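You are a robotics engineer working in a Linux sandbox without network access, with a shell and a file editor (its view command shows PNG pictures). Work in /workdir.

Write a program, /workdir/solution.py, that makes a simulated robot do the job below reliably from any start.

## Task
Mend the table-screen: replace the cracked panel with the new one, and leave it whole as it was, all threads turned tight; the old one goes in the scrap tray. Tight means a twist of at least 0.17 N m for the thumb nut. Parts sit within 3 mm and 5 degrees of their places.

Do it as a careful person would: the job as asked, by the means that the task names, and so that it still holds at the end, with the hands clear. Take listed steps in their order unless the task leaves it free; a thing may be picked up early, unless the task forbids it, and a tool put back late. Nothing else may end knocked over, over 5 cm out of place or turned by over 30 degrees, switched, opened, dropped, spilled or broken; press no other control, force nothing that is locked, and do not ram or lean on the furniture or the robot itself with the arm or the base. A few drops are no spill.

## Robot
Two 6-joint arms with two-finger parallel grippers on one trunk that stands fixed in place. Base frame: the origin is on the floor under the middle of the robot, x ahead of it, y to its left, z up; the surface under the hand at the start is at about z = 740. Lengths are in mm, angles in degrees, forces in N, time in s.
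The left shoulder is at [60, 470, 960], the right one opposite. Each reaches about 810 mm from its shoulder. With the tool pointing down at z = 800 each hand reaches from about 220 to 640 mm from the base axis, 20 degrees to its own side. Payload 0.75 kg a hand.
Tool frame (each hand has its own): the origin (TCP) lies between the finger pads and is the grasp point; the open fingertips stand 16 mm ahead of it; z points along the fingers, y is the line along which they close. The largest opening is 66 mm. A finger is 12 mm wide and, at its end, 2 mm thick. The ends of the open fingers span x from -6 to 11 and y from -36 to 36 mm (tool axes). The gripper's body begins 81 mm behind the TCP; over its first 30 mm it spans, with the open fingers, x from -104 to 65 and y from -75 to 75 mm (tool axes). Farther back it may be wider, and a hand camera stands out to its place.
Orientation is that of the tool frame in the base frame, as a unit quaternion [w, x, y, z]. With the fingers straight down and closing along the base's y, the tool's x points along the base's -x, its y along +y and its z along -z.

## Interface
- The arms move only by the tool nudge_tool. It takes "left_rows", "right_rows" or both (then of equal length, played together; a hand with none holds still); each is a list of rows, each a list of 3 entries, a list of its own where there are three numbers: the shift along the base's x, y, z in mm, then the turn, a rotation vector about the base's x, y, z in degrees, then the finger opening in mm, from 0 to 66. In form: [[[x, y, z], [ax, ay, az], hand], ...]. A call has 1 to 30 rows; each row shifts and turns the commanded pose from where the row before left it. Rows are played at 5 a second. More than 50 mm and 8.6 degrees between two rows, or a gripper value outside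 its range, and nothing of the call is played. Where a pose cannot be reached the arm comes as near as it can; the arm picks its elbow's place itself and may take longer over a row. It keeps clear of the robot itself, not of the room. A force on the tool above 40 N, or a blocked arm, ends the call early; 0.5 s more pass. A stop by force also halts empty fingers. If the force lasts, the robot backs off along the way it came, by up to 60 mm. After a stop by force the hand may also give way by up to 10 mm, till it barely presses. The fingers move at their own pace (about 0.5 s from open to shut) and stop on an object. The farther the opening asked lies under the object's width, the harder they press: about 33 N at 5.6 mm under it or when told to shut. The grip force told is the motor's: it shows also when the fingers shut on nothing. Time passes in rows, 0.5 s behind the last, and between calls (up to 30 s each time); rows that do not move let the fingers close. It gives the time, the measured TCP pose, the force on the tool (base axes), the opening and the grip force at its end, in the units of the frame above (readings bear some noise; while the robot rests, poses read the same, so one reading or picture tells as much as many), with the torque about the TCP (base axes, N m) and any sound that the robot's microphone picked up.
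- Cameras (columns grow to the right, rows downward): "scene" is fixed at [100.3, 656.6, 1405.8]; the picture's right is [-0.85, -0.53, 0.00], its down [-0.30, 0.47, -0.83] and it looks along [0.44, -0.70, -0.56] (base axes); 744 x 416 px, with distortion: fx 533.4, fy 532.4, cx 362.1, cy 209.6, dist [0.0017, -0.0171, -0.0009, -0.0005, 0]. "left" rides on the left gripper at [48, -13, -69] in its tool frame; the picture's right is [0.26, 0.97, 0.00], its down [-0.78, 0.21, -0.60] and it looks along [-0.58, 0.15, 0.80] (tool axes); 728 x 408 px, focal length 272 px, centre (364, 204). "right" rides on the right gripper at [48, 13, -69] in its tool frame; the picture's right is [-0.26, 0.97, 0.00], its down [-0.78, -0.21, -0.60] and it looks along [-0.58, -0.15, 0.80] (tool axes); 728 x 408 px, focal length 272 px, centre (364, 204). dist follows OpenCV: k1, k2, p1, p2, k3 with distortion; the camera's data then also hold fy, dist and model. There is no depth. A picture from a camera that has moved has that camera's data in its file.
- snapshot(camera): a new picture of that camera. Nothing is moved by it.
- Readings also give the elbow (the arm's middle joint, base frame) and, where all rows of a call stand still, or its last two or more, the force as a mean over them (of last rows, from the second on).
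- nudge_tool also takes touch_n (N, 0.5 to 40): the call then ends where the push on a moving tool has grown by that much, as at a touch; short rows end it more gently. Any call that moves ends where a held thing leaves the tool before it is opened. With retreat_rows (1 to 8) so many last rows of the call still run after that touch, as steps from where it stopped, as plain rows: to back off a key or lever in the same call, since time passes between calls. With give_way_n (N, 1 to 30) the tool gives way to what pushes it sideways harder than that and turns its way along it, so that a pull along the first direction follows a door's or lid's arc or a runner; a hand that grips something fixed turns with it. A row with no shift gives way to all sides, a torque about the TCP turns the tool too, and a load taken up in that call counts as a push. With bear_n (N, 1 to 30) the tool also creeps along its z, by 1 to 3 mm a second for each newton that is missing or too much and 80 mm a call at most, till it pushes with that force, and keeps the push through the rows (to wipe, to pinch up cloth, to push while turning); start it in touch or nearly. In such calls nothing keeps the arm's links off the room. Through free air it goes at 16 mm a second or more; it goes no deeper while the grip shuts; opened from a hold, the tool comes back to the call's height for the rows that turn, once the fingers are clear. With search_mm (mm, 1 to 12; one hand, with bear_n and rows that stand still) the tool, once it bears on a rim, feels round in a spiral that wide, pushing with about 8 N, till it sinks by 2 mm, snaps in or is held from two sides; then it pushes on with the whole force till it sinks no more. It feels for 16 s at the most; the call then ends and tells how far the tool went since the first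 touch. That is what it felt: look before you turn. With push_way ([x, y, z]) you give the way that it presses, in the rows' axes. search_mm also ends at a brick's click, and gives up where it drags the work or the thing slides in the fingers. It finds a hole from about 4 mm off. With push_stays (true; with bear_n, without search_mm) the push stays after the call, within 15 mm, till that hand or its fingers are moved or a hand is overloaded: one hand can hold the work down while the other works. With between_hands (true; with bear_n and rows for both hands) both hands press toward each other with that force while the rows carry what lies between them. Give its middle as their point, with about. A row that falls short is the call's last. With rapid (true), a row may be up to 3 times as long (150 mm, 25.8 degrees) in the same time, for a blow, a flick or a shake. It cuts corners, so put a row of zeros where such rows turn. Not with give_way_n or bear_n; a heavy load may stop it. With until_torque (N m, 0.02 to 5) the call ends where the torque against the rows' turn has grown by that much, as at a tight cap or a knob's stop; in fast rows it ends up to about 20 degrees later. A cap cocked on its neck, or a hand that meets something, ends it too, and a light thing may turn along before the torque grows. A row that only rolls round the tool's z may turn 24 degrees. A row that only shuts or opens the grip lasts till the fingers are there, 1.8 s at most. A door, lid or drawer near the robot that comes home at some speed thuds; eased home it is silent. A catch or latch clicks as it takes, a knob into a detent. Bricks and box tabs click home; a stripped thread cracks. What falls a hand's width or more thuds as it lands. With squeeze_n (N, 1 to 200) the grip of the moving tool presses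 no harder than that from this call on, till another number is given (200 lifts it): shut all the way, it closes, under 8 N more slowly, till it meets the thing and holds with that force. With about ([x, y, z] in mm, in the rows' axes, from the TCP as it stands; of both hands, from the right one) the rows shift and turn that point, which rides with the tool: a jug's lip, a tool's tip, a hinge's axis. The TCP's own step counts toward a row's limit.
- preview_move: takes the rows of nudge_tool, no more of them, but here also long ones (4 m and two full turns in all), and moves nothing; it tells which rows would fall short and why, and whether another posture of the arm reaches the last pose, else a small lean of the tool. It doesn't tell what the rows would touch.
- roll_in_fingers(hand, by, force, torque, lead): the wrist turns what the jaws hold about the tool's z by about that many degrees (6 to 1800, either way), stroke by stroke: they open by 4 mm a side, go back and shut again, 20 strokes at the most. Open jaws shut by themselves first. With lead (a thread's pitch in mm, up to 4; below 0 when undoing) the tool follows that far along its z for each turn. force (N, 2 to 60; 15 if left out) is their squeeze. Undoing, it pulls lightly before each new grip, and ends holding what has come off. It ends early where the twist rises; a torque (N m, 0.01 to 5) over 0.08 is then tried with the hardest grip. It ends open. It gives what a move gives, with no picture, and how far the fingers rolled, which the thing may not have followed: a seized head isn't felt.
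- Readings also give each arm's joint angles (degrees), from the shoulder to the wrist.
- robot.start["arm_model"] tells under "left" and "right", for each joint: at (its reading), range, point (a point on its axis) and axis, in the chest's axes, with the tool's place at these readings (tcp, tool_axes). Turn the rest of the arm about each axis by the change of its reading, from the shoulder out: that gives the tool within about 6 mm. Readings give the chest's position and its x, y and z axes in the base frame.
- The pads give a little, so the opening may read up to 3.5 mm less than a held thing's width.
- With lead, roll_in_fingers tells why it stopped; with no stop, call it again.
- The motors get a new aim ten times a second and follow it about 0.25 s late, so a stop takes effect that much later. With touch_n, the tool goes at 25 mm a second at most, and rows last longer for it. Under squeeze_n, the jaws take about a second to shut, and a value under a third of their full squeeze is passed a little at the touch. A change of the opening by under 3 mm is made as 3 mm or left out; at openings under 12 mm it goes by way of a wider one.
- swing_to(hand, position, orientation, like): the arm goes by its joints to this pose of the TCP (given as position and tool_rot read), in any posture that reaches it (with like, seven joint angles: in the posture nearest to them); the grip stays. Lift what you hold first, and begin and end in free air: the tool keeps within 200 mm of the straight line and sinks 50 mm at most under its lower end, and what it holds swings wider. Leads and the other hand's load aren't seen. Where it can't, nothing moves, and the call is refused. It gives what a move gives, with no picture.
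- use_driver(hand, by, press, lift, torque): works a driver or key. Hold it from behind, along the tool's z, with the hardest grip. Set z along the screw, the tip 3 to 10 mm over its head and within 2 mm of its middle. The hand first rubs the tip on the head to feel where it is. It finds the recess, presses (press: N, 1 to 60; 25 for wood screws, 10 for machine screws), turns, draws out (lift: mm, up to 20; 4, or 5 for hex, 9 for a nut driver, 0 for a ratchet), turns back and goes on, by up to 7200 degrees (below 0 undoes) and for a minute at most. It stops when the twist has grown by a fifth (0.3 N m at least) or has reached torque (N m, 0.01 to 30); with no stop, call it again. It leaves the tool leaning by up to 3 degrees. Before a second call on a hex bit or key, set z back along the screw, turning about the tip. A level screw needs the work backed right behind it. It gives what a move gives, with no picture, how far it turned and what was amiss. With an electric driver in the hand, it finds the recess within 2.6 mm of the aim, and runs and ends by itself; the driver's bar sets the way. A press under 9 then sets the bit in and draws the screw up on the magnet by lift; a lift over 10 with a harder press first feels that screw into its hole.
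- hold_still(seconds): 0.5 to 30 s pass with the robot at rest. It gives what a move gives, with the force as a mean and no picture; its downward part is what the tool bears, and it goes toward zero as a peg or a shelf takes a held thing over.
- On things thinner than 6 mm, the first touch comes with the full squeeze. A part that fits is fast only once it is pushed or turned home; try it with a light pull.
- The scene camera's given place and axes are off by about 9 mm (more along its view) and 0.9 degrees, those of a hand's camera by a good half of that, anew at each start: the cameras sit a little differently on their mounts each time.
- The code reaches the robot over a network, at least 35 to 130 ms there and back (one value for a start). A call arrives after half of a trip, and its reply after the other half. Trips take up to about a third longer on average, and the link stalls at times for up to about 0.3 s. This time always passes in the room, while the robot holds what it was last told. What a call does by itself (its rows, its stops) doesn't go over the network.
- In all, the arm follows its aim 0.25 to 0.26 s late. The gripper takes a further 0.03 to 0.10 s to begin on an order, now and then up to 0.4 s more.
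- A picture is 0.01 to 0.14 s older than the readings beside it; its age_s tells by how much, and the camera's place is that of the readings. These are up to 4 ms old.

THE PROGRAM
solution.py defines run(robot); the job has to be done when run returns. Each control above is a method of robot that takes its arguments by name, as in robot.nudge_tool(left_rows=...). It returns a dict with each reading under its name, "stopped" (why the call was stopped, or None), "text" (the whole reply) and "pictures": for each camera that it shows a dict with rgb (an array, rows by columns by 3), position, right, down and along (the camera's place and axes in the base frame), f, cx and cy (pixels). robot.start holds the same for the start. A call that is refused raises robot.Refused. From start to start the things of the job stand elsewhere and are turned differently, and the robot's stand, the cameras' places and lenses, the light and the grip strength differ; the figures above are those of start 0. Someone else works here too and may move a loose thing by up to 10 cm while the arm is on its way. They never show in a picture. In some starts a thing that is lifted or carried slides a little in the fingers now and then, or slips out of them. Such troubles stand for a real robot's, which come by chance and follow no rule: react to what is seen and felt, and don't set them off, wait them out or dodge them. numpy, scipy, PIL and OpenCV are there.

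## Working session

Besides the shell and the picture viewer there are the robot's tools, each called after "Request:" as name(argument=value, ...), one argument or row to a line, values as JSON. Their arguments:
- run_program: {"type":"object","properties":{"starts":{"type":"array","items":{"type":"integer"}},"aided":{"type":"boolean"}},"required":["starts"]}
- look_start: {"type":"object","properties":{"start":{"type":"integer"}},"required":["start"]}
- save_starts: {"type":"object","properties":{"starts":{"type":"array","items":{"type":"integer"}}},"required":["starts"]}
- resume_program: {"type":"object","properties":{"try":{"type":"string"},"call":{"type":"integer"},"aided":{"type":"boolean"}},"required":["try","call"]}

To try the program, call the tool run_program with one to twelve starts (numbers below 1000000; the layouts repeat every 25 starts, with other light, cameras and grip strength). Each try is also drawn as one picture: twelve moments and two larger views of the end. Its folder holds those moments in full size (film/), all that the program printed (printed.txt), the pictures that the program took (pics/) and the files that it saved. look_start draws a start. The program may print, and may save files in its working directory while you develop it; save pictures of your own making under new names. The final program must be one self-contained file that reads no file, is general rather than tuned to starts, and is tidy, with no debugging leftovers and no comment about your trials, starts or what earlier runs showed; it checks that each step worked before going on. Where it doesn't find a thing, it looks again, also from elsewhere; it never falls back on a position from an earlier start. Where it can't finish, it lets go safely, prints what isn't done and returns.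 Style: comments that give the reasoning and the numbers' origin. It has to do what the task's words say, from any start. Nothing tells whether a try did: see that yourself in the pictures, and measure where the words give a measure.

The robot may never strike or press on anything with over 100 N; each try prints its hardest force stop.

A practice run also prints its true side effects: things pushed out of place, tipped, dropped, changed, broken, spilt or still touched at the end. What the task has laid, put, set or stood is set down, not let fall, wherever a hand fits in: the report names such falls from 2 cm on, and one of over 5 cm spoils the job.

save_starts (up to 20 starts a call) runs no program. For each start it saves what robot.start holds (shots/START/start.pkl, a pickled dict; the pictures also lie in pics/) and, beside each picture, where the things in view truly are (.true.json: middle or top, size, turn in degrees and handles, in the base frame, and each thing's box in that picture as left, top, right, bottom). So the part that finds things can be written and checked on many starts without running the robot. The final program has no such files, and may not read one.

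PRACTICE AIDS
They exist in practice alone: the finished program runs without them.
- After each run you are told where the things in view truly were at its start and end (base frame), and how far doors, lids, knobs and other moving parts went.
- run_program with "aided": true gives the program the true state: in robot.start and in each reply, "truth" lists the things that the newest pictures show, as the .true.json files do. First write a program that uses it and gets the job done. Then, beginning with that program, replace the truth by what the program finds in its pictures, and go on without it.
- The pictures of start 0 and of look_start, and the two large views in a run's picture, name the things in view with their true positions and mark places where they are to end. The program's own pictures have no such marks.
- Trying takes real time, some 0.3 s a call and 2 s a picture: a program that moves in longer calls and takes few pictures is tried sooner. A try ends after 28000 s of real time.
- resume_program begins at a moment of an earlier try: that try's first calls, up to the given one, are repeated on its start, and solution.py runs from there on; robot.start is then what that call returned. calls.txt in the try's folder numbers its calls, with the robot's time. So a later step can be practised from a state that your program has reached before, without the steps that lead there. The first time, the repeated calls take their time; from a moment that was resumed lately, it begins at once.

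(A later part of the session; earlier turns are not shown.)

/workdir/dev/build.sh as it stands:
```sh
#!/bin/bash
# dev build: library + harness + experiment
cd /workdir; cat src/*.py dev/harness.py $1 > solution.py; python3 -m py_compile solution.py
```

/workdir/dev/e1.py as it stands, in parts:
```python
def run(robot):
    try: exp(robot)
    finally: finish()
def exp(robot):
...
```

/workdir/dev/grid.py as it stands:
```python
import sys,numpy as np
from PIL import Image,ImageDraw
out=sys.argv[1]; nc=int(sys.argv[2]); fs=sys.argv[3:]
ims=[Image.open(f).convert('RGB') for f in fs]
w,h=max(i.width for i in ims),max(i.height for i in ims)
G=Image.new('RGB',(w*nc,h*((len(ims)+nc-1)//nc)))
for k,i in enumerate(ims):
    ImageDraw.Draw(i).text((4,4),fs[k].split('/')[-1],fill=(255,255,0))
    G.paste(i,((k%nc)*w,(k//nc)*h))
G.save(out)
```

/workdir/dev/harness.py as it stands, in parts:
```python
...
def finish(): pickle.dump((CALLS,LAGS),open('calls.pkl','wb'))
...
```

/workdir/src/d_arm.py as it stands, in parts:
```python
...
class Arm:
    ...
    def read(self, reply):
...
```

```bash
cd /workdir; cat src/d_arm.py src/e_scene.py
```

```text
# ---------------------------------------------------------------------------------------------
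# Arms
# ---------------------------------------------------------------------------------------------
JOINTS = [0, 1, 3, 4, 5, 6]  # of the seven that are read; the third is fixed
# From shoulder to wrist is 606 mm with the elbow straight. The last 13 mm take 24 degrees of
# the elbow, where the arm is no longer to be steered finely.
REACH = 593.0


class Arm:
    """One arm. Joint readings are off by constant offsets, which the Scene learns from pictures.

    Each joint also stops short of its aim by its friction, up to a degree (8 mm at the hand).
    The arm keeps track of its aim and of that lag both ways, and aims beyond by just as much.
    """

    def __init__(self, robot, name):
        start = robot.start
        model = start["arm_model"][name]
        chest = pose(start["chest position"], np.array(start["chest axes"]).T)
        self.robot, self.name = robot, name
        self.side = 1 if name == "left" else -1
        self.axes = np.array(model["axis"])[JOINTS] @ chest[:3, :3].T
        self.axes /= norm(self.axes, axis=1)[:, None]
        self.pivots = apply(chest, np.array(model["point"])[JOINTS])
        self.at = np.array(model["at"])[JOINTS]
        self.limits = np.array(model["range"])[JOINTS]
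        self.rest = chest @ pose(model["tcp"], Rotation.from_matrix(np.array(model["tool_axes"]).T).as_matrix())
        self.shoulder = self.pivots[1]
        self.hand_length = norm(self.rest[:3, 3] - self.pivots[4])
        self.offsets = np.zeros(6)
        self.slack = np.eye(4)  # what the offsets leave unexplained at this posture
        self.travel = 0.0       # joint travel since the last picture
        self.read(start)
        self.camera = Camera(start["pictures"][name], self.forward(self.q)[0])
        self.opening = 66.0
        self.lag = np.zeros((2, 6))  # learnt part of the lag, for joints going down and going up
        self.way = np.zeros(6, int)
        self.aim = self.q.copy()

    # -- geometry --

    def forward(self, q):
        """The tool's pose at these joint angles, and its twist for a degree of each joint."""
        frame, axes, pivots = np.eye(4), [], []
        for axis, pivot, spin in zip(self.axes, self.pivots, turn(self.axes * (q - self.at)[:, None])):
            axes.append(frame[:3, :3] @ axis)
            pivots.append(frame[:3, :3] @ pivot + frame[:3, 3])
            frame = frame @ pose(pivot - spin @ pivot, spin)
        tool = frame @ self.rest
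        return tool, np.r_[np.array(axes).T, np.cross(axes, tool[:3, 3] - np.array(pivots)).T * RAD]

    def stretch(self, tool):
        return norm(tool[:3, 3] - self.hand_length * tool[:3, 2] - self.shoulder)

    def solve(self, tool, seed):
        """The joint angles nearest to the seed that give this pose, or None."""
        if self.stretch(tool) > REACH + 10:
            return None
        q = np.array(seed, float)
        scale = np.array([4, 4, 4, 1, 1, 1.0])
        for _ in range(60):
            now, slopes = self.forward(q)
            miss = between(now, tool) * scale
            if norm(miss) < 0.01:
                return q
            slopes = slopes * scale[:, None]
            step = np.linalg.solve(slopes.T @ slopes + 0.01 * np.eye(6), slopes.T @ miss)
            q += step * min(1, 15 / np.abs(step).max())
        return None

    def posture(self, tool, seed=None):
        """Joint readings that put the tool truly there, clear of the joints' limits, or None."""
        q = self.solve(tool @ inv(self.slack), (self.q if seed is None else seed) + self.offsets)
        if q is None:
            return None
        q -= self.offsets
        if abs(q[5]) > 180:
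            q[5] = wrap(q[5])
        inside = (q > self.limits[:, 0] + 2).all() and (q < self.limits[:, 1] - 2).all()
        return q if inside else None

    def tool_at(self, q):
        return self.forward(q + self.offsets)[0] @ self.slack

    def world(self):
        return self.tool_at(self.q)

    def read(self, reply):
        def get(key):
            return np.array(reply[self.name + "_" + key], float)
        # Angles are told to 0.1 degree, the place to 0.1 mm: together they are finer than either.
        told = pose(get("position"), Rotation.from_quat(np.roll(get("tool_rot"), -1)).as_matrix())
        q = get("joint angles")[JOINTS]
        tool, slopes = self.forward(q)
        weight = np.array([0.25, 0.25, 0.25, 0.1, 0.1, 0.1])
        q += np.linalg.solve(slopes.T @ (slopes * weight[:, None]) + np.eye(6),
                             slopes.T @ (weight * between(tool, told)))
        if hasattr(self, "q"):
            self.travel += norm((q - self.q) * [1, 1, 1, 1, 1, 0.3])
        self.q = q
        self.width, self.squeeze = float(get("grip_width")), float(get("grasp_force"))
        self.twist = float(get("torque") @ told[:3, 2])

    # -- motion --

    def lags(self, q):
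        """Aim minus reading for joints that are going down (row 0) and going up (row 1)."""
        tool = self.forward(q)[0]
        lever = norm((tool[:3, 3] - 0.6 * self.hand_length * tool[:3, 2] - self.shoulder)[:2]) / 530
        half = np.array([0.17, 0.95 * lever, 0.6, 0.22, 0.3, 0.25])
        middle = np.array([0, -0.3, -0.6, 0, 0, 0])
        return np.array([middle - half, middle + half]) + self.lag

    def rows_for(self, aims, openings):
        rows, last = [], self.forward(self.aim)[0]
        for aim, opening in zip(aims, openings):
            tool = self.forward(aim)[0]
            step = between(last, tool)
            rows.append([step[3:].tolist(), step[:3].tolist(), float(opening)])
            last = tool
        return rows

    def send(self, aims, openings=None, **options):
        """Play joint aims, one a row. Returns why the robot stopped early, or None."""
        if openings is None:
            openings = [self.opening] * len(aims)
        for k in range(0, len(aims), 30):
            rows = self.rows_for(aims[k:k + 30], openings[k:k + 30])
            reply = self.robot.nudge_tool(**{self.name + "_rows": rows}, **options)
            self.read(reply)
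            self.reply = reply
            self.aim, self.opening = np.array(aims[k:k + 30][-1]), openings[k:k + 30][-1]
            if reply["stopped"]:
                return reply["stopped"]
        return None

    def swing(self, tool):
        """Go by swing_to, which also makes the robot's aim known again."""
        q = self.posture(tool)
        told = self.forward(q)[0]
        quaternion = np.roll(Rotation.from_matrix(told[:3, :3]).as_quat(), 1)
        self.reply = self.robot.swing_to(hand=self.name, position=told[:3, 3].tolist(), orientation=quaternion.tolist(),
                                         like=np.insert(q, 2, 0).tolist())
        self.read(self.reply)
        self.aim = q

    def follow(self, path, opening=None, learn=True):
        """Go through these joint readings, one a row."""
        before, turned_at = self.q.copy(), self.q.copy()
        aim, way, aims = self.aim.copy(), self.way.copy(), []
        live = np.zeros(6, bool)
        steps = np.diff([before] + list(path), axis=0)
        # A joint that has under 0.03 degrees to go (0.3 mm at the hand) is left alone.
        going = np.abs(np.array(path) - before).max(0) > 0.03
        last = before
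        for k, q in enumerate(path):
            ahead = steps[k:k + 2].sum(0) if k + 1 < len(path) else steps[k]
            new = np.where(going & (np.abs(ahead) > 0.01), ahead > 0, way).astype(int)
            turned_at = np.where(new != way, last, turned_at)
            way, live = new, going
            lag = self.lags(q)[way, range(6)]
            if k == 0:
                # The first row only takes up the friction.
                aims.append(np.where(live, before + lag, aim))
            aims.append(np.where(live, q + lag, aim))
            last = q
        aims.append(aims[-1])
        # Rows may be 50 mm and 8.6 degrees long.
        fine, last = [], self.aim
        for aim in aims:
            step = between(self.forward(last)[0], self.forward(aim)[0])
            count = int(max(norm(step[:3]) / 8.3, norm(step[3:]) / 48)) + 1
            fine += [last + (aim - last) * (k + 1) / count for k in range(count)]
            last = aim
        stopped = self.send(fine, None if opening is None else [opening] * len(fine))
        if stopped:
            raise Trouble(f"the {self.name} arm was stopped: {stopped}")
        self.way = way
        self.note = (way, live, self.aim - self.q, path[-1] - turned_at)
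        if learn:
            short = np.clip(path[-1] - self.q, -0.6, 0.6) * live
            self.lag[way, range(6)] += 0.8 * short
            self.lag[1 - way, range(6)] += 0.0 * short

    @staticmethod
    def paced(count):
        """Fractions of the way for so many full rows, with a gentle start and end."""
        pace = np.array([1.0] if count <= 1 else [0.5] + [1.0] * (count - 1) + [0.5, 0.2])
        return np.cumsum(pace) / pace.sum()

    def line_path(self, goal, speed=100.0, spin=30.0, start=None):
        start = self.q if start is None else start
        here = self.tool_at(start)
        step = between(here, goal)
        count = int(np.ceil(5 * max(norm(step[3:]) / speed, norm(step[:3]) / spin)))
        path, q = [], start
        for part in self.paced(count):
            q = self.posture(pose(here[:3, 3] + part * step[3:], turn(part * step[:3]) @ here[:3, :3]), q)
            if q is None:
                raise Trouble(f"the {self.name} arm can't reach {np.round(goal[:3, 3])}")
            path.append(q)
        return path

    def line(self, goal, speed=100.0, opening=None, learn=True):
        """Move the tool in a straight line (speed in mm/s)."""
        self.follow(self.line_path(goal, speed), opening, learn)

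    def go(self, goal, opening=None, speed=200.0):
        """Move by the joints, which keeps them inside their limits."""
        q = self.posture(goal)
        if q is None:
            raise Trouble(f"the {self.name} arm can't reach {np.round(goal[:3, 3])}")
        step = between(self.world(), goal)
        count = int(np.ceil(max(5 * norm(step[3:]) / speed, max(norm(step[:3]), np.abs(q - self.q).max()) / 7.5)))
        self.follow([self.q + (q - self.q) * part for part in self.paced(count)], opening)

    def settle(self, goal, within=0.6, tries=4):
        """Correct till the tool is at the goal. Returns how far off it stays."""
        for k in range(tries + 1):
            miss = between(self.world(), goal)
            off = max(norm(miss[3:]), 1.5 * norm(miss[:3]))
            if off < within or k == tries:
                return off
            self.line(goal, 30)

    def grip(self, opening, force=None, rows=3):
        options = {} if force is None else {"squeeze_n": force}
        self.send([self.aim] * rows, [opening] * rows, **options)

    def roll(self, by, step=23.0, **options):
        """Turn the last joint alone, so that friction holds the rest of the arm where it is."""
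        count = int(np.ceil(abs(by) / step))
        start = self.aim.copy()
        stopped = self.send([start + [0, 0, 0, 0, 0, by * (k + 1) / count] for k in range(count)], **options)
        self.way[5] = by > 0
        return stopped


# ---------------------------------------------------------------------------------------------
# What is where: one Kalman filter over both arms' errors and the poses of all things
# ---------------------------------------------------------------------------------------------
# How far the joints' readings are off (the wrist's most), and what a constant offset leaves
# unexplained at the tool from one posture to the next. Both were measured with the cameras.
OFFSET_DOUBT = [1.5, 1.2, 1.5, 3.5, 3.0, 3.5]
SLACK_DOUBT = [0.3, 0.3, 0.25, 0.9, 0.9, 0.9]


def on_table(shift, yaw):
    """Doubt about a thing that stands upright on the table."""
    return [0.1, 0.1, yaw, shift, shift, 0.3]


class Thing:
    """A rigid thing. Its pose is kept in the frame of what bears it: table, hand or stand."""

    def __init__(self, name, shape):
        self.name, self.shape = name, shape
        self.parent, self.pose = None, None

    def world(self):
        return self.pose if self.parent is None else self.parent.world() @ self.pose

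    def rides_on(self, other):
        return self is other or (isinstance(self.parent, Thing) and self.parent.rides_on(other))


class Scene:
    def __init__(self, robot, arms, things):
        self.robot, self.arms, self.things = robot, arms, things
        self.slot = {arm: 12 * k for k, arm in enumerate(arms)}
        self.slot.update({thing: 12 * len(arms) + 6 * k for k, thing in enumerate(things)})
        self.cov = np.diag(np.square((OFFSET_DOUBT + SLACK_DOUBT) * len(arms) + [1.0] * 6 * len(things)))
        self.random = np.random.default_rng(0)

    def put(self, thing, parent, where, doubt):
        """Start a thing's pose anew, in its parent's frame."""
        block = slice(self.slot[thing], self.slot[thing] + 6)
        self.cov[block], self.cov[:, block] = 0, 0
        thing.parent, thing.pose = parent, where
        self.loosen(thing, doubt)

    def hand_over(self, thing, parent, doubt):
        where = thing.world()
        self.put(thing, parent, where if parent is None else inv(parent.world()) @ where, doubt)

    def loosen(self, thing, doubt):
        """A thing may have moved by about so much, in its own axes."""
        block = slice(self.slot[thing], self.slot[thing] + 6)
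        self.cov[block, block] += np.diag(np.square(doubt))

    def age(self):
        """The farther an arm has moved, the less its last picture says about its slack."""
        for arm in self.arms:
            kept = np.exp(-arm.travel / 40)
            block = slice(self.slot[arm] + 6, self.slot[arm] + 12)
            self.cov[block] *= kept
            self.cov[:, block] *= kept
            self.cov[block, block] += (1 - kept ** 2) * np.diag(np.square(SLACK_DOUBT))
            arm.slack = twisted(np.eye(4), kept * between(np.eye(4), arm.slack))
            arm.travel = 0.0

    def sway(self, frame):
        """The twist (base frame) of an arm's tool or a thing for each entry of the state."""
        if frame is None:
            return np.zeros((6, len(self.cov)))
        at, where = self.slot[frame], frame.world()
        if isinstance(frame, Thing):
            out = self.sway(frame.parent)
            out[:, at:at + 6] = carry(where)
        else:
            out = self.sway(None)
            tool, slopes = frame.forward(frame.q + frame.offsets)
            out[:, at:at + 6] = carry(pose(tool[:3, 3])) @ slopes
            out[:, at + 6:at + 12] = carry(where)
        return out

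    def state(self):
        return ([(arm.offsets, arm.slack) for arm in self.arms], [thing.pose for thing in self.things])

    def set_state(self, state, change):
        for arm, (offsets, slack) in zip(self.arms, state[0]):
            at = self.slot[arm]
            arm.offsets, arm.slack = offsets + change[at:at + 6], twisted(slack, change[at + 6:at + 12])
        for thing, where in zip(self.things, state[1]):
            at = self.slot[thing]
            thing.pose = None if where is None else twisted(where, change[at:at + 6])

    def shoot(self, arm):
        picture = self.robot.snapshot(camera=arm.name)["pictures"][arm.name]
        return Shot(arm.camera, picture["rgb"], arm.width)

    def outline(self, arm, shot, things):
        """The outline of these things in the picture, and for each of its points the thing."""
        eye = inv(arm.world() @ arm.camera.mount)
        owners, solids = [], []
        for thing in self.things:
            if thing.pose is not None:
                frame = eye @ thing.world()
                owners += [thing] * len(thing.shape)
                solids += [(prism, frame) for prism in thing.shape]
        wanted = [k for k, thing in enumerate(owners) if thing in things and solids[k][0].trust]
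        for other in self.arms:
            if other is not arm:
                solids += [(prism, eye @ other.world()) for prism in gripper_shape(other.width)]
        outline = Outline(shot, solids, wanted)
        return outline, np.array([things.index(owners[k]) for k in outline.solid], int)

    def relative(self, arm, thing):
        """The thing's twist as the arm's camera sees it, for each entry of the state."""
        return carry(inv(arm.world() @ arm.camera.mount)) @ (self.sway(thing) - self.sway(arm))

    def seek(self, arm, shot, thing, things):
        """The change of state that lays a thing's outline best on its paint, within the doubt."""
        outline, _ = self.outline(arm, shot, [other for other in things if other.rides_on(thing)])
        if len(outline.points) < 5:
            return np.zeros(len(self.cov))
        pick = np.linspace(0, len(outline.points) - 1, min(120, len(outline.points))).astype(int)
        points, normals, paints = outline.points[pick], outline.normals[pick], outline.paint[pick]
        weight = (outline.sign * outline.weight)[pick] / outline.weight[pick].sum()
        middle = pose(points.mean(0))
        view = carry(inv(middle)) @ self.relative(arm, thing)
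        doubt = view @ self.cov @ view.T + 1e-6 * np.eye(6)
        slope = arm.camera.slope(points, normals) @ carry(middle)
        best, spread = np.zeros(6), 1.5 * doubt
        for _ in range(6):
            # Candidates are drawn closer and closer round the best, on less and less blur.
            blur = np.sqrt(np.mean(((slope @ spread) * slope).sum(1)))
            if blur < 1.2:
                break
            twists = self.random.multivariate_normal(best, spread, 2500)
            moved = np.einsum("kij,nj->kni", turn(twists[:, :3]), points - middle[:3, 3])
            pixels = arm.camera.pixel(moved + middle[:3, 3] + twists[:, None, 3:])
            score = -0.004 * ((twists @ inv(doubt)) * twists).sum(1)
            width = np.clip(blur / 6, 1.0, 4.0)
            for paint in np.unique(paints):
                soft, these = cv2.GaussianBlur(shot.paint[paint], (0, 0), width), paints == paint
                at, way = pixels[:, these], (1.5 + width) * normals[these]
                score += (sample(soft, at - way) - sample(soft, at + way)) * shot.free(at, 0) @ weight[these]
            top = twists[np.argsort(-score)[:25]]
            best, spread = top[:3].mean(0), 0.7 * np.cov(top.T) + 0.05 * spread
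        return self.cov @ view.T @ np.linalg.solve(doubt, best)

    def fit(self, arm, shot, things, keep=True):
        """Fit the things' outlines to a picture. Returns for each the share of it that was found.

        The first of the things has to be borne out by the picture, or nothing is changed.
        """
        self.age()
        start, change = self.state(), np.zeros(len(self.cov))
        for thing in things:
            if not any(thing is not other and thing.rides_on(other) for other in things):
                change += self.seek(arm, shot, thing, things)
                self.set_state(start, change)
        known = inv(self.cov)
        for reach in (6, 4, 2.5, 2, 2):
            outline, owner = self.outline(arm, shot, things)
            if not len(owner):
                break
            way, found = shot.find_edges(outline, reach)
            slope = arm.camera.slope(outline.points, outline.normals)
            rows = np.zeros((len(way), len(change)))
            for k, thing in enumerate(things):
                rows[owner == k] = slope[owner == k] @ self.relative(arm, thing)
            step = np.zeros(len(change))
            for _ in range(3):
                # Edges are found to 0.2 px, but errors of the shapes are common to many points,
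                # so each counts as 0.7 px; and points far off the fit count less and less.
                miss = way - rows @ step
                trust = found * outline.weight / 0.7 ** 2 / (1 + (3 * miss / reach) ** 2)
                gained = rows.T @ (rows * trust[:, None])
                step = np.linalg.solve(known + gained, rows.T @ (trust * way) - known @ change)
            change += step
            self.set_state(start, change)
        shares = {thing: 0.0 for thing in things}
        self.seen = {thing: 0.0 for thing in things}
        if len(owner):
            borne = found & (np.abs(way - rows @ step) < 1.2)
            for k, thing in enumerate(things):
                self.seen[thing] = outline.weight[owner == k].sum()
                # Less than about 25 px of outline says too little to call a thing found.
                shares[thing] = outline.weight[borne & (owner == k)].sum() / max(self.seen[thing], 5)
        self.surprise = np.sqrt(change @ known @ change)
        if keep and shares[things[0]] > 0.5:
            self.cov = inv(known + gained)
            self.cov = (self.cov + self.cov.T) / 2
        else:
            self.set_state(start, 0 * change)
        return shares

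    def look(self, arm, *things):
        self.shot = self.shoot(arm)
        return self.fit(arm, self.shot, list(things))


def gripper_shape(opening):
    """The fingers and the body of a gripper, in its tool frame."""
    half = opening / 2
    fingers = [Prism([(side * half, 17), (side * (half + 4), 17), (side * (half + 24), -30),
                      (side * (half + 24), -81), (side * half, -81)], (-8, 18), OTHER, 0, 0)
               for side in (1, -1)]
    return fingers + [box((-104, 65), (-75, 75), (-200, -81), OTHER, 0)]
```

```bash
cd /workdir; python3 - <<'E'
s=open('dev/harness.py').read()
s=s.replace("def run(robot):\n    try: exp(robot)","""def register():
    import types
    m=sys.modules['solmod']=types.ModuleType('solmod')
    for n,c in list(globals().items()):
        if isinstance(c,type) and c.__module__==__name__: c.__module__='solmod'; setattr(m,n,c)
def run(robot):
    register()
    try: exp(robot)""")
open('dev/harness.py','w').write(s)
E
dev/build.sh dev/e1.py; echo ok
```

```text
ok
```

Request:
run_program(
  starts=[0],
  aided=true,
)

```text
start 0: the program crashed; ended at 0 s after 0 calls; force stops 0; side effects: none; picture: runs/008_start0/film.png
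truly, at the start (base frame, mm): new panel middle [382.0, 222.0, 807.0], turned -23.0 degrees; crest rail middle [440.0, 45.0, 894.0], turned -90.0 degrees; thumb nut middle [440.0, 133.0, 899.0], turned -90.0 degrees; thumb nut middle [440.0, -43.0, 899.0], turned -90.0 degrees; cracked panel middle [440.0, 45.0, 819.0], turned -90.0 degrees; scrap tray top [397.0, -201.0, 744.0], turned -91.0 degrees; scrap tray middle [397.0, -201.0, 755.0], turned -91.0 degrees; table screen stand middle [440.0, 45.0, 822.0], turned -90.0 degrees; slotted holder middle [382.0, 222.0, 755.0], turned -23.0 degrees; table screen leaflet middle [614.0, 115.0, 873.0], turned -90.0 degrees
truly, at the end (base frame, mm): new panel middle [382.0, 222.0, 807.0], turned -23.0 degrees; crest rail middle [440.0, 45.0, 894.0], turned -90.0 degrees; thumb nut middle [440.0, 133.0, 899.0], turned -90.0 degrees; thumb nut middle [440.0, -43.0, 899.0], turned -90.0 degrees; cracked panel middle [440.0, 45.0, 819.0], turned -90.0 degrees; scrap tray top [397.0, -201.0, 744.0], turned -91.0 degrees; scrap tray middle [397.0, -201.0, 755.0], turned -91.0 degrees; table screen stand middle [440.0, 45.0, 822.0], turned -90.0 degrees; slotted holder middle [382.0, 222.0, 755.0], turned -23.0 degrees; table screen leaflet middle [614.0, 115.0, 873.0], turned -90.0 degrees
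[0 0s] left cal 0.9117647058823529 [ 0.78 -0.49 -0.69  3.5   1.27 -6.53]
Traceback (most recent call last):
  File "solution.py", line 896, in run
    try: exp(robot)
         ~~~^^^^^^^
  File "solution.py", line 908, in exp
    sc.fit(a,Shot(a.camera,robot.start['pictures'][a.name]['rgb'],a.width),[stand,rail,nl,nr,old])
    ~~~~~~^^^^^^^^^^^^^^^^^^^^^^^^^^^^^^^^^^^^^^^^^^^^^^^^^^^^^^^^^^^^^^^^^^^^^^^^^^^^^^^^^^^^^^^^
  File "solution.py", line 871, in fit_logged
    pickle.dump((self,self.arms.index(arm),[self.things.index(t) for t in things],cv2.imencode('.png',np.uint8(shot.rgb))[1]),open(f'L{tag}.pkl','wb'))
    ~~~~~~~~~~~^^^^^^^^^^^^^^^^^^^^^^^^^^^^^^^^^^^^^^^^^^^^^^^^^^^^^^^^^^^^^^^^^^^^^^^^^^^^^^^^^^^^^^^^^^^^^^^^^^^^^^^^^^^^^^^^^^^^^^^^^^^^^^^^^^^^^^^^
_pickle.PicklingError: Can't pickle <class '<run_path>.Scene'>: import of module '<run_path>' failed
```

```bash
cd /workdir; sed -n 885,900p solution.py; tail -12 dev/harness.py
```

```text
def finish(): pickle.dump((CALLS,LAGS),open('calls.pkl','wb'))
def checkpoint(obj,name):
    sc=getattr(obj,'scene',obj); keep=sc.__dict__.pop('shot',None)
    pickle.dump(obj,open(f'ck_{name}.pkl','wb')); sc.shot=keep; log('CHECKPOINT',name)
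def restore(robot,path):
    class U(pickle.Unpickler):
        def find_class(s,m,n): return globals()[n] if n in globals() and not m.startswith(('numpy','scipy','builtins')) else super().find_class(m,n)
    obj=U(open(path,'rb')).load(); rec=getattr(obj,'scene',obj).robot
    if robot is not None: rec.r=robot; rec.start=robot.start; rec.Refused=robot.Refused; rec.truth=robot.start.get('truth')
    DEV['rec']=rec; return obj
def run(robot):
    try: exp(robot)
    finally: finish()
def exp(robot):
    robot=DEV['rec']=Rec(robot); DEV['moves']=1
    L,R=Arm(robot,'left'),Arm(robot,'right')
    if DEV.get('moves'): log('  move',self.name[0],len(path),'miss',between(self.tool_at(path[-1]),self.world()),'e',self.aim-self.q)
Arm.follow=follow_logged
def finish(): pickle.dump((CALLS,LAGS),open('calls.pkl','wb'))
def checkpoint(obj,name):
    sc=getattr(obj,'scene',obj); keep=sc.__dict__.pop('shot',None)
    pickle.dump(obj,open(f'ck_{name}.pkl','wb')); sc.shot=keep; log('CHECKPOINT',name)
def restore(robot,path):
    class U(pickle.Unpickler):
        def find_class(s,m,n): return globals()[n] if n in globals() and not m.startswith(('numpy','scipy','builtins')) else super().find_class(m,n)
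    obj=U(open(path,'rb')).load(); rec=getattr(obj,'scene',obj).robot
    if robot is not None: rec.r=robot; rec.start=robot.start; rec.Refused=robot.Refused; rec.truth=robot.start.get('truth')
    DEV['rec']=rec; return obj
```

```bash
cd /workdir; python3 - <<'E'
s=open('dev/e1.py').read()
s=s[s.index('def exp'):]
open('dev/e1.py','w').write(s)
open('dev/harness.py','a').write('''def register():
    import types
    m=sys.modules['solmod']=types.ModuleType('solmod')
    for n,c in list(globals().items()):
        if isinstance(c,type) and c.__module__==__name__: c.__module__='solmod'; setattr(m,n,c)
def run(robot):
    register()
    try: exp(robot)
    finally: finish()
''')
E
dev/build.sh dev/e1.py; echo ok
```

```text
ok
```

Request:
run_program(
  starts=[0],
  aided=true,
)

```text
start 0: the program ran to its end; ended at 87 s after 52 calls; force stops 0; side effects: none; picture: runs/009_start0/film.png
truly, at the start (base frame, mm): new panel middle [382.0, 222.0, 807.0], turned -23.0 degrees; crest rail middle [440.0, 45.0, 894.0], turned -90.0 degrees; thumb nut middle [440.0, 133.0, 899.0], turned -90.0 degrees; thumb nut middle [440.0, -43.0, 899.0], turned -90.0 degrees; cracked panel middle [440.0, 45.0, 819.0], turned -90.0 degrees; scrap tray top [397.0, -201.0, 744.0], turned -91.0 degrees; scrap tray middle [397.0, -201.0, 755.0], turned -91.0 degrees; table screen stand middle [440.0, 45.0, 822.0], turned -90.0 degrees; slotted holder middle [382.0, 222.0, 755.0], turned -23.0 degrees; table screen leaflet middle [614.0, 115.0, 873.0], turned -90.0 degrees
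truly, at the end (base frame, mm): new panel middle [382.0, 222.0, 807.0], turned -23.0 degrees; crest rail middle [440.0, 45.0, 894.0], turned -88.0 degrees; thumb nut middle [437.0, 133.0, 903.0], turned 106.0 degrees; cracked panel middle [440.0, 45.0, 819.0], turned -87.0 degrees; scrap tray top [397.0, -201.0, 744.0], turned -91.0 degrees; table screen stand middle [440.0, 45.0, 822.0], turned -88.0 degrees; table screen leaflet middle [614.0, 115.0, 873.0], turned -90.0 degrees; slotted holder middle [382.0, 222.0, 755.0], turned -23.0 degrees; scrap tray middle [397.0, -201.0, 755.0], turned -91.0 degrees; red t-shirt middle [383.0, 550.0, 770.0], its own corners (two of the hem, then the upper outer ends) [[306.0, 571.0, 742.0], [372.0, 521.0, 745.0], [371.0, 464.0, 741.0], [328.0, 639.0, 741.0]], the middle of its top edge [482.0, 525.0, 749.0], 18% lying open
41 rail:0.85/43 nutL:0.95/37 nutR:0.00/0 old:0.97/37 s0.8 stand(437.8,45.7,740.0|0.0 0.0 -0.7) rail(0.1,0.1,139.9|-0.0 -0.0 -0.0)
[19 29s]   move l 1 miss [ 0.12 -0.06  0.01  0.73  0.68 -0.68] e [ 0.2  -1.7  -0.36  0.04  0.04  0.26]
[20 30s]   move l 1 miss [ 0.1  -0.08  0.    0.62  0.61 -0.41] e [ 0.23 -1.73 -0.38  0.3  -0.1   0.26]
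[21 32s]   move l 1 miss [ 0.08 -0.12  0.04 -0.14 -0.43 -0.05] e [ 0.12 -1.73 -0.36  0.42 -0.07  0.07]
[21 32s] settle 0.452382885240606
[21 32s] CHECKPOINT atnut
[23 35s] (1.1,-1.5,0.8|-0.4 0.2 -157.6) [  40.18   33.01   69.98    3.98   76.98 -159.79]
[24 37s] shut 22.1 33.0 -0.03578802316470175 [-1.08 -0.86 -0.62]
[25 38s]    0.5052139857676252 0.049597993967510905
[26 38s]    0.6875315977179071 0.022620213031954793
[27 39s]    0.4180810179642265 0.023547675476754768
[28 40s]    0.47546392457655884 0.03738705250143048
[29 41s]    0.5987949002810069 0.05777020621059437
[30 44s] turned 22.1 33.3 0.028300802296731833 [-1.72 -1.03  0.35]
[33 47s]   fit l stand:0.96/21 rail:0.96/38 nutL:0.97/37 nutR:0.00/0 old:0.96/27 s1.4 stand(437.0,44.3,740.0|0.0 0.0 0.1) rail(0.1,0.1,139.9|0.0 -0.0 -0.0)
[33 47s] nut z 152.8714250296658 [([438.0, 131.0, 900.0], -125.0, 0), ([440.0, -45.0, 899.0], -89.0, 0)] [0.28 0.43 1.43]
[35 52s] shut 22.7 33.0 -0.022071588912453796 [ 1.17 -0.85  1.86]
[36 56s] turned 22.2 32.8 0.022755084176903046 [-0.53 -1.8   3.01]
[39 59s]   fit l stand:0.96/20 rail:1.00/38 nutL:0.91/34 nutR:0.00/0 old:1.00/28 s1.1 stand(436.6,44.2,740.0|0.0 0.0 0.8) rail(0.1,0.1,139.9|0.0 -0.0 -0.1)
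[39 59s] nut z 153.81546842344184 [([436.0, 131.0, 901.0], -167.0, 0), ([440.0, -45.0, 899.0], -89.0, 0)] [ 1.17 -1.26  3.46]
[41 64s] shut 23.0 32.7 -0.0033109096022072796 [ 1.7  -1.07  3.68]
[42 68s] turned 22.2 33.0 0.010513258768378865 [ 1.6  -1.1   4.69]
[45 71s]   fit l stand:0.97/21 rail:0.98/42 nutL:0.97/32 nutR:0.00/0 old:1.00/28 s1.2 stand(436.9,45.6,740.0|0.0 0.0 1.4) rail(0.1,0.1,139.9|0.0 -0.0 -0.1)
[45 71s] nut z 154.7066696884716 [([436.0, 133.0, 902.0], 149.0, 0), ([442.0, -43.0, 899.0], -88.0, 0)] [ 2.51 -2.93  4.64]
[47 76s] shut 22.6 32.9 -0.014649723548944801 [ 3.08 -2.01  4.84]
[48 80s] turned 22.2 33.5 0.0104429479446135 [ 4.14 -3.23  5.55]
[51 83s]   fit l stand:0.95/20 rail:0.92/41 nutL:0.94/33 nutR:0.00/0 old:0.97/29 s1.2 stand(438.0,45.8,740.0|-0.0 0.1 1.8) rail(0.1,0.1,139.9|0.0 -0.0 -0.1)
[51 83s] nut z 155.66864435682237 [([437.0, 133.0, 903.0], 106.0, 0), ([444.0, -43.0, 899.0], -88.0, 0)] [ 1.76 -2.47  5.79]
```

```bash
cd /workdir/runs/009_start0; head -c 9000 printed.txt; ls; python3 ../../dev/grid.py /tmp/g.png 2 L*.jpg
```

```text
[0 0s] left cal 0.9117647058823529 [ 0.78 -0.49 -0.69  3.5   1.27 -6.53]
[0 0s]   fit l stand:1.00/18 rail:0.91/26 nutL:0.71/11 nutR:0.00/0 old:1.00/12 s1.5 stand(439.7,47.4,740.0|-0.0 0.0 -0.5) rail(0.1,0.0,140.0|0.0 0.0 -0.0)
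[0 0s] right cal 0.875 [ 0.23  0.27 -0.32  4.55  3.67 -1.41]
[0 0s]   fit r stand:0.96/46 rail:0.96/21 nutL:0.72/7 nutR:0.85/14 old:1.00/24 s1.7 stand(438.6,44.8,740.0|0.0 -0.0 -1.2) rail(0.0,-0.1,140.0|-0.0 0.0 -0.0)
[1 6s] swing [-0.25 -0.81 -0.    0.16 -0.22 -0.16] [-17.78 -45.78  50.42   1.64  -5.19 -13.07] None
[2 7s] swing [-0.15 -1.43  0.08  0.18 -0.41 -0.23] [-10.94  -6.29  24.32   3.46 -17.08  -7.01]
left hand would fall short: row 1 (row 1: the arm is stretched; short by 674.0 mm and 0.0 degrees; no clear posture reaches the last pose from here)
[4 7s]   fit l stand:0.90/35 rail:0.59/11 nutL:0.85/18 nutR:0.00/0 old:0.55/3 s0.7 stand(438.1,45.2,740.0|0.0 -0.0 -1.0) rail(0.0,-0.1,140.0|-0.0 0.0 -0.0)
[5 11s]   move l 7 miss [ 0.38  0.16 -0.28  0.77 -1.77 -5.68] e [ 0.13 -0.3  -1.   -0.16 -0.02 -0.1 ]
[6 11s]   fit l stand:0.97/49 rail:0.97/62 nutL:1.00/11 nutR:0.23/2 old:0.97/29 s1.1 stand(437.4,45.9,740.0|-0.0 -0.0 -0.7) rail(-0.0,-0.1,140.0|-0.0 -0.0 -0.1)
[7 14s]   move l 7 miss [ 0.36  0.12  0.16  0.15 -1.24 -3.73] e [-0.34 -0.46 -0.75  0.41  0.28 -0.1 ]
[8 14s]   fit l stand:0.99/34 rail:0.95/55 nutL:0.84/34 nutR:0.00/0 old:0.97/37 s1.2 stand(437.5,45.9,740.0|-0.0 0.0 -0.7) rail(0.0,-0.0,139.9|-0.0 -0.0 -0.0)
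[8 14s] offs [ 1.53  0.28 -0.28 -3.66  0.05 -1.62]
[9 17s]   move l 4 miss [-0.01  0.33  0.35 -0.87  1.16 -0.29] e [-0.18 -0.23 -0.26  0.14 -0.17 -0.31]
[10 18s]   move l 1 miss [ 0.24 -0.14 -0.16  0.83  0.46 -1.39] e [ 0.14 -0.42 -0.79  0.1  -0.06 -0.17]
[11 19s]   move l 1 miss [ 0.02  0.05 -0.1   0.47 -0.42  0.15] e [ 0.15 -1.38 -0.48  0.16  0.08  0.08]
[12 20s]   move l 1 miss [ 0.07  0.13 -0.12 -0.24 -0.16 -1.87] e [ 0.12 -1.52 -0.28  0.16  0.02  0.17]
[13 22s]   move l 1 miss [ 0.13  0.2  -0.12 -0.31 -0.07 -0.84] e [ 0.12 -1.66 -0.66  0.01 -0.08  0.26]
[13 22s] settle 0.8999636686812259
[14 22s]   fit l stand:0.96/38 rail:0.98/48 nutL:0.84/36 nutR:0.00/0 old:1.00/37 s0.9 stand(437.7,45.8,740.0|-0.0 0.0 -0.7) rail(0.1,0.1,139.9|-0.0 -0.0 -0.0)
[15 24s]   move l 5 miss [-0.05  0.22 -0.05 -1.01 -0.3  -0.8 ] e [ 0.1  -0.4  -0.39 -0.16  0.01  0.29]
[16 26s]   move l 1 miss [-0.05  0.12  0.04 -0.68 -0.34 -0.5 ] e [ 0.1  -0.39 -0.77 -0.1   0.03  0.24]
[17 27s]   move l 1 miss [0.02 0.07 0.01 0.34 0.2  0.07] e [-0.15 -0.45 -0.62 -0.1  -0.17 -0.15]
[17 27s] settle 0.40241915040265674
[18 27s]   fit l stand:0.99/41 rail:0.85/43 nutL:0.95/37 nutR:0.00/0 old:0.97/37 s0.8 stand(437.8,45.7,740.0|0.0 0.0 -0.7) rail(0.1,0.1,139.9|-0.0 -0.0 -0.0)
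[19 29s]   move l 1 miss [ 0.12 -0.06  0.01  0.73  0.68 -0.68] e [ 0.2  -1.7  -0.36  0.04  0.04  0.26]
[20 30s]   move l 1 miss [ 0.1  -0.08  0.    0.62  0.61 -0.41] e [ 0.23 -1.73 -0.38  0.3  -0.1   0.26]
[21 32s]   move l 1 miss [ 0.08 -0.12  0.04 -0.14 -0.43 -0.05] e [ 0.12 -1.73 -0.36  0.42 -0.07  0.07]
[21 32s] settle 0.452382885240606
[21 32s] CHECKPOINT atnut
[23 35s] (1.1,-1.5,0.8|-0.4 0.2 -157.6) [  40.18   33.01   69.98    3.98   76.98 -159.79]
[24 37s] shut 22.1 33.0 -0.03578802316470175 [-1.08 -0.86 -0.62]
[25 38s]    0.5052139857676252 0.049597993967510905
[26 38s]    0.6875315977179071 0.022620213031954793
[27 39s]    0.4180810179642265 0.023547675476754768
[28 40s]    0.47546392457655884 0.03738705250143048
[29 41s]    0.5987949002810069 0.05777020621059437
[30 44s] turned 22.1 33.3 0.028300802296731833 [-1.72 -1.03  0.35]
[33 47s]   fit l stand:0.96/21 rail:0.96/38 nutL:0.97/37 nutR:0.00/0 old:0.96/27 s1.4 stand(437.0,44.3,740.0|0.0 0.0 0.1) rail(0.1,0.1,139.9|0.0 -0.0 -0.0)
[33 47s] nut z 152.8714250296658 [([438.0, 131.0, 900.0], -125.0, 0), ([440.0, -45.0, 899.0], -89.0, 0)] [0.28 0.43 1.43]
[35 52s] shut 22.7 33.0 -0.022071588912453796 [ 1.17 -0.85  1.86]
[36 56s] turned 22.2 32.8 0.022755084176903046 [-0.53 -1.8   3.01]
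[39 59s]   fit l stand:0.96/20 rail:1.00/38 nutL:0.91/34 nutR:0.00/0 old:1.00/28 s1.1 stand(436.6,44.2,740.0|0.0 0.0 0.8) rail(0.1,0.1,139.9|0.0 -0.0 -0.1)
[39 59s] nut z 153.81546842344184 [([436.0, 131.0, 901.0], -167.0, 0), ([440.0, -45.0, 899.0], -89.0, 0)] [ 1.17 -1.26  3.46]
[41 64s] shut 23.0 32.7 -0.0033109096022072796 [ 1.7  -1.07  3.68]
[42 68s] turned 22.2 33.0 0.010513258768378865 [ 1.6  -1.1   4.69]
[45 71s]   fit l stand:0.97/21 rail:0.98/42 nutL:0.97/32 nutR:0.00/0 old:1.00/28 s1.2 stand(436.9,45.6,740.0|0.0 0.0 1.4) rail(0.1,0.1,139.9|0.0 -0.0 -0.1)
[45 71s] nut z 154.7066696884716 [([436.0, 133.0, 902.0], 149.0, 0), ([442.0, -43.0, 899.0], -88.0, 0)] [ 2.51 -2.93  4.64]
[47 76s] shut 22.6 32.9 -0.014649723548944801 [ 3.08 -2.01  4.84]
[48 80s] turned 22.2 33.5 0.0104429479446135 [ 4.14 -3.23  5.55]
[51 83s]   fit l stand:0.95/20 rail:0.92/41 nutL:0.94/33 nutR:0.00/0 old:0.97/29 s1.2 stand(438.0,45.8,740.0|-0.0 0.1 1.8) rail(0.1,0.1,139.9|0.0 -0.0 -0.1)
[51 83s] nut z 155.66864435682237 [([437.0, 133.0, 903.0], 106.0, 0), ([444.0, -43.0, 899.0], -88.0, 0)] [ 1.76 -2.47  5.79]
L0000_01l.jpg
L0000_01l.pkl
L0000_02r.jpg
L0000_02r.pkl
L0004_03l.jpg
L0004_03l.pkl
L0006_04l.jpg
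L0006_04l.pkl
L0008_05l.jpg
L0008_05l.pkl
L0014_06l.jpg
L0014_06l.pkl
L0018_07l.jpg
L0018_07l.pkl
L0033_08l.jpg
L0033_08l.pkl
L0039_09l.jpg
L0039_09l.pkl
L0045_10l.jpg
L0045_10l.pkl
L0051_11l.jpg
L0051_11l.pkl
calls.pkl
calls.txt
ck_atnut.pkl
film
film.png
pics
printed.txt
solution.py
```

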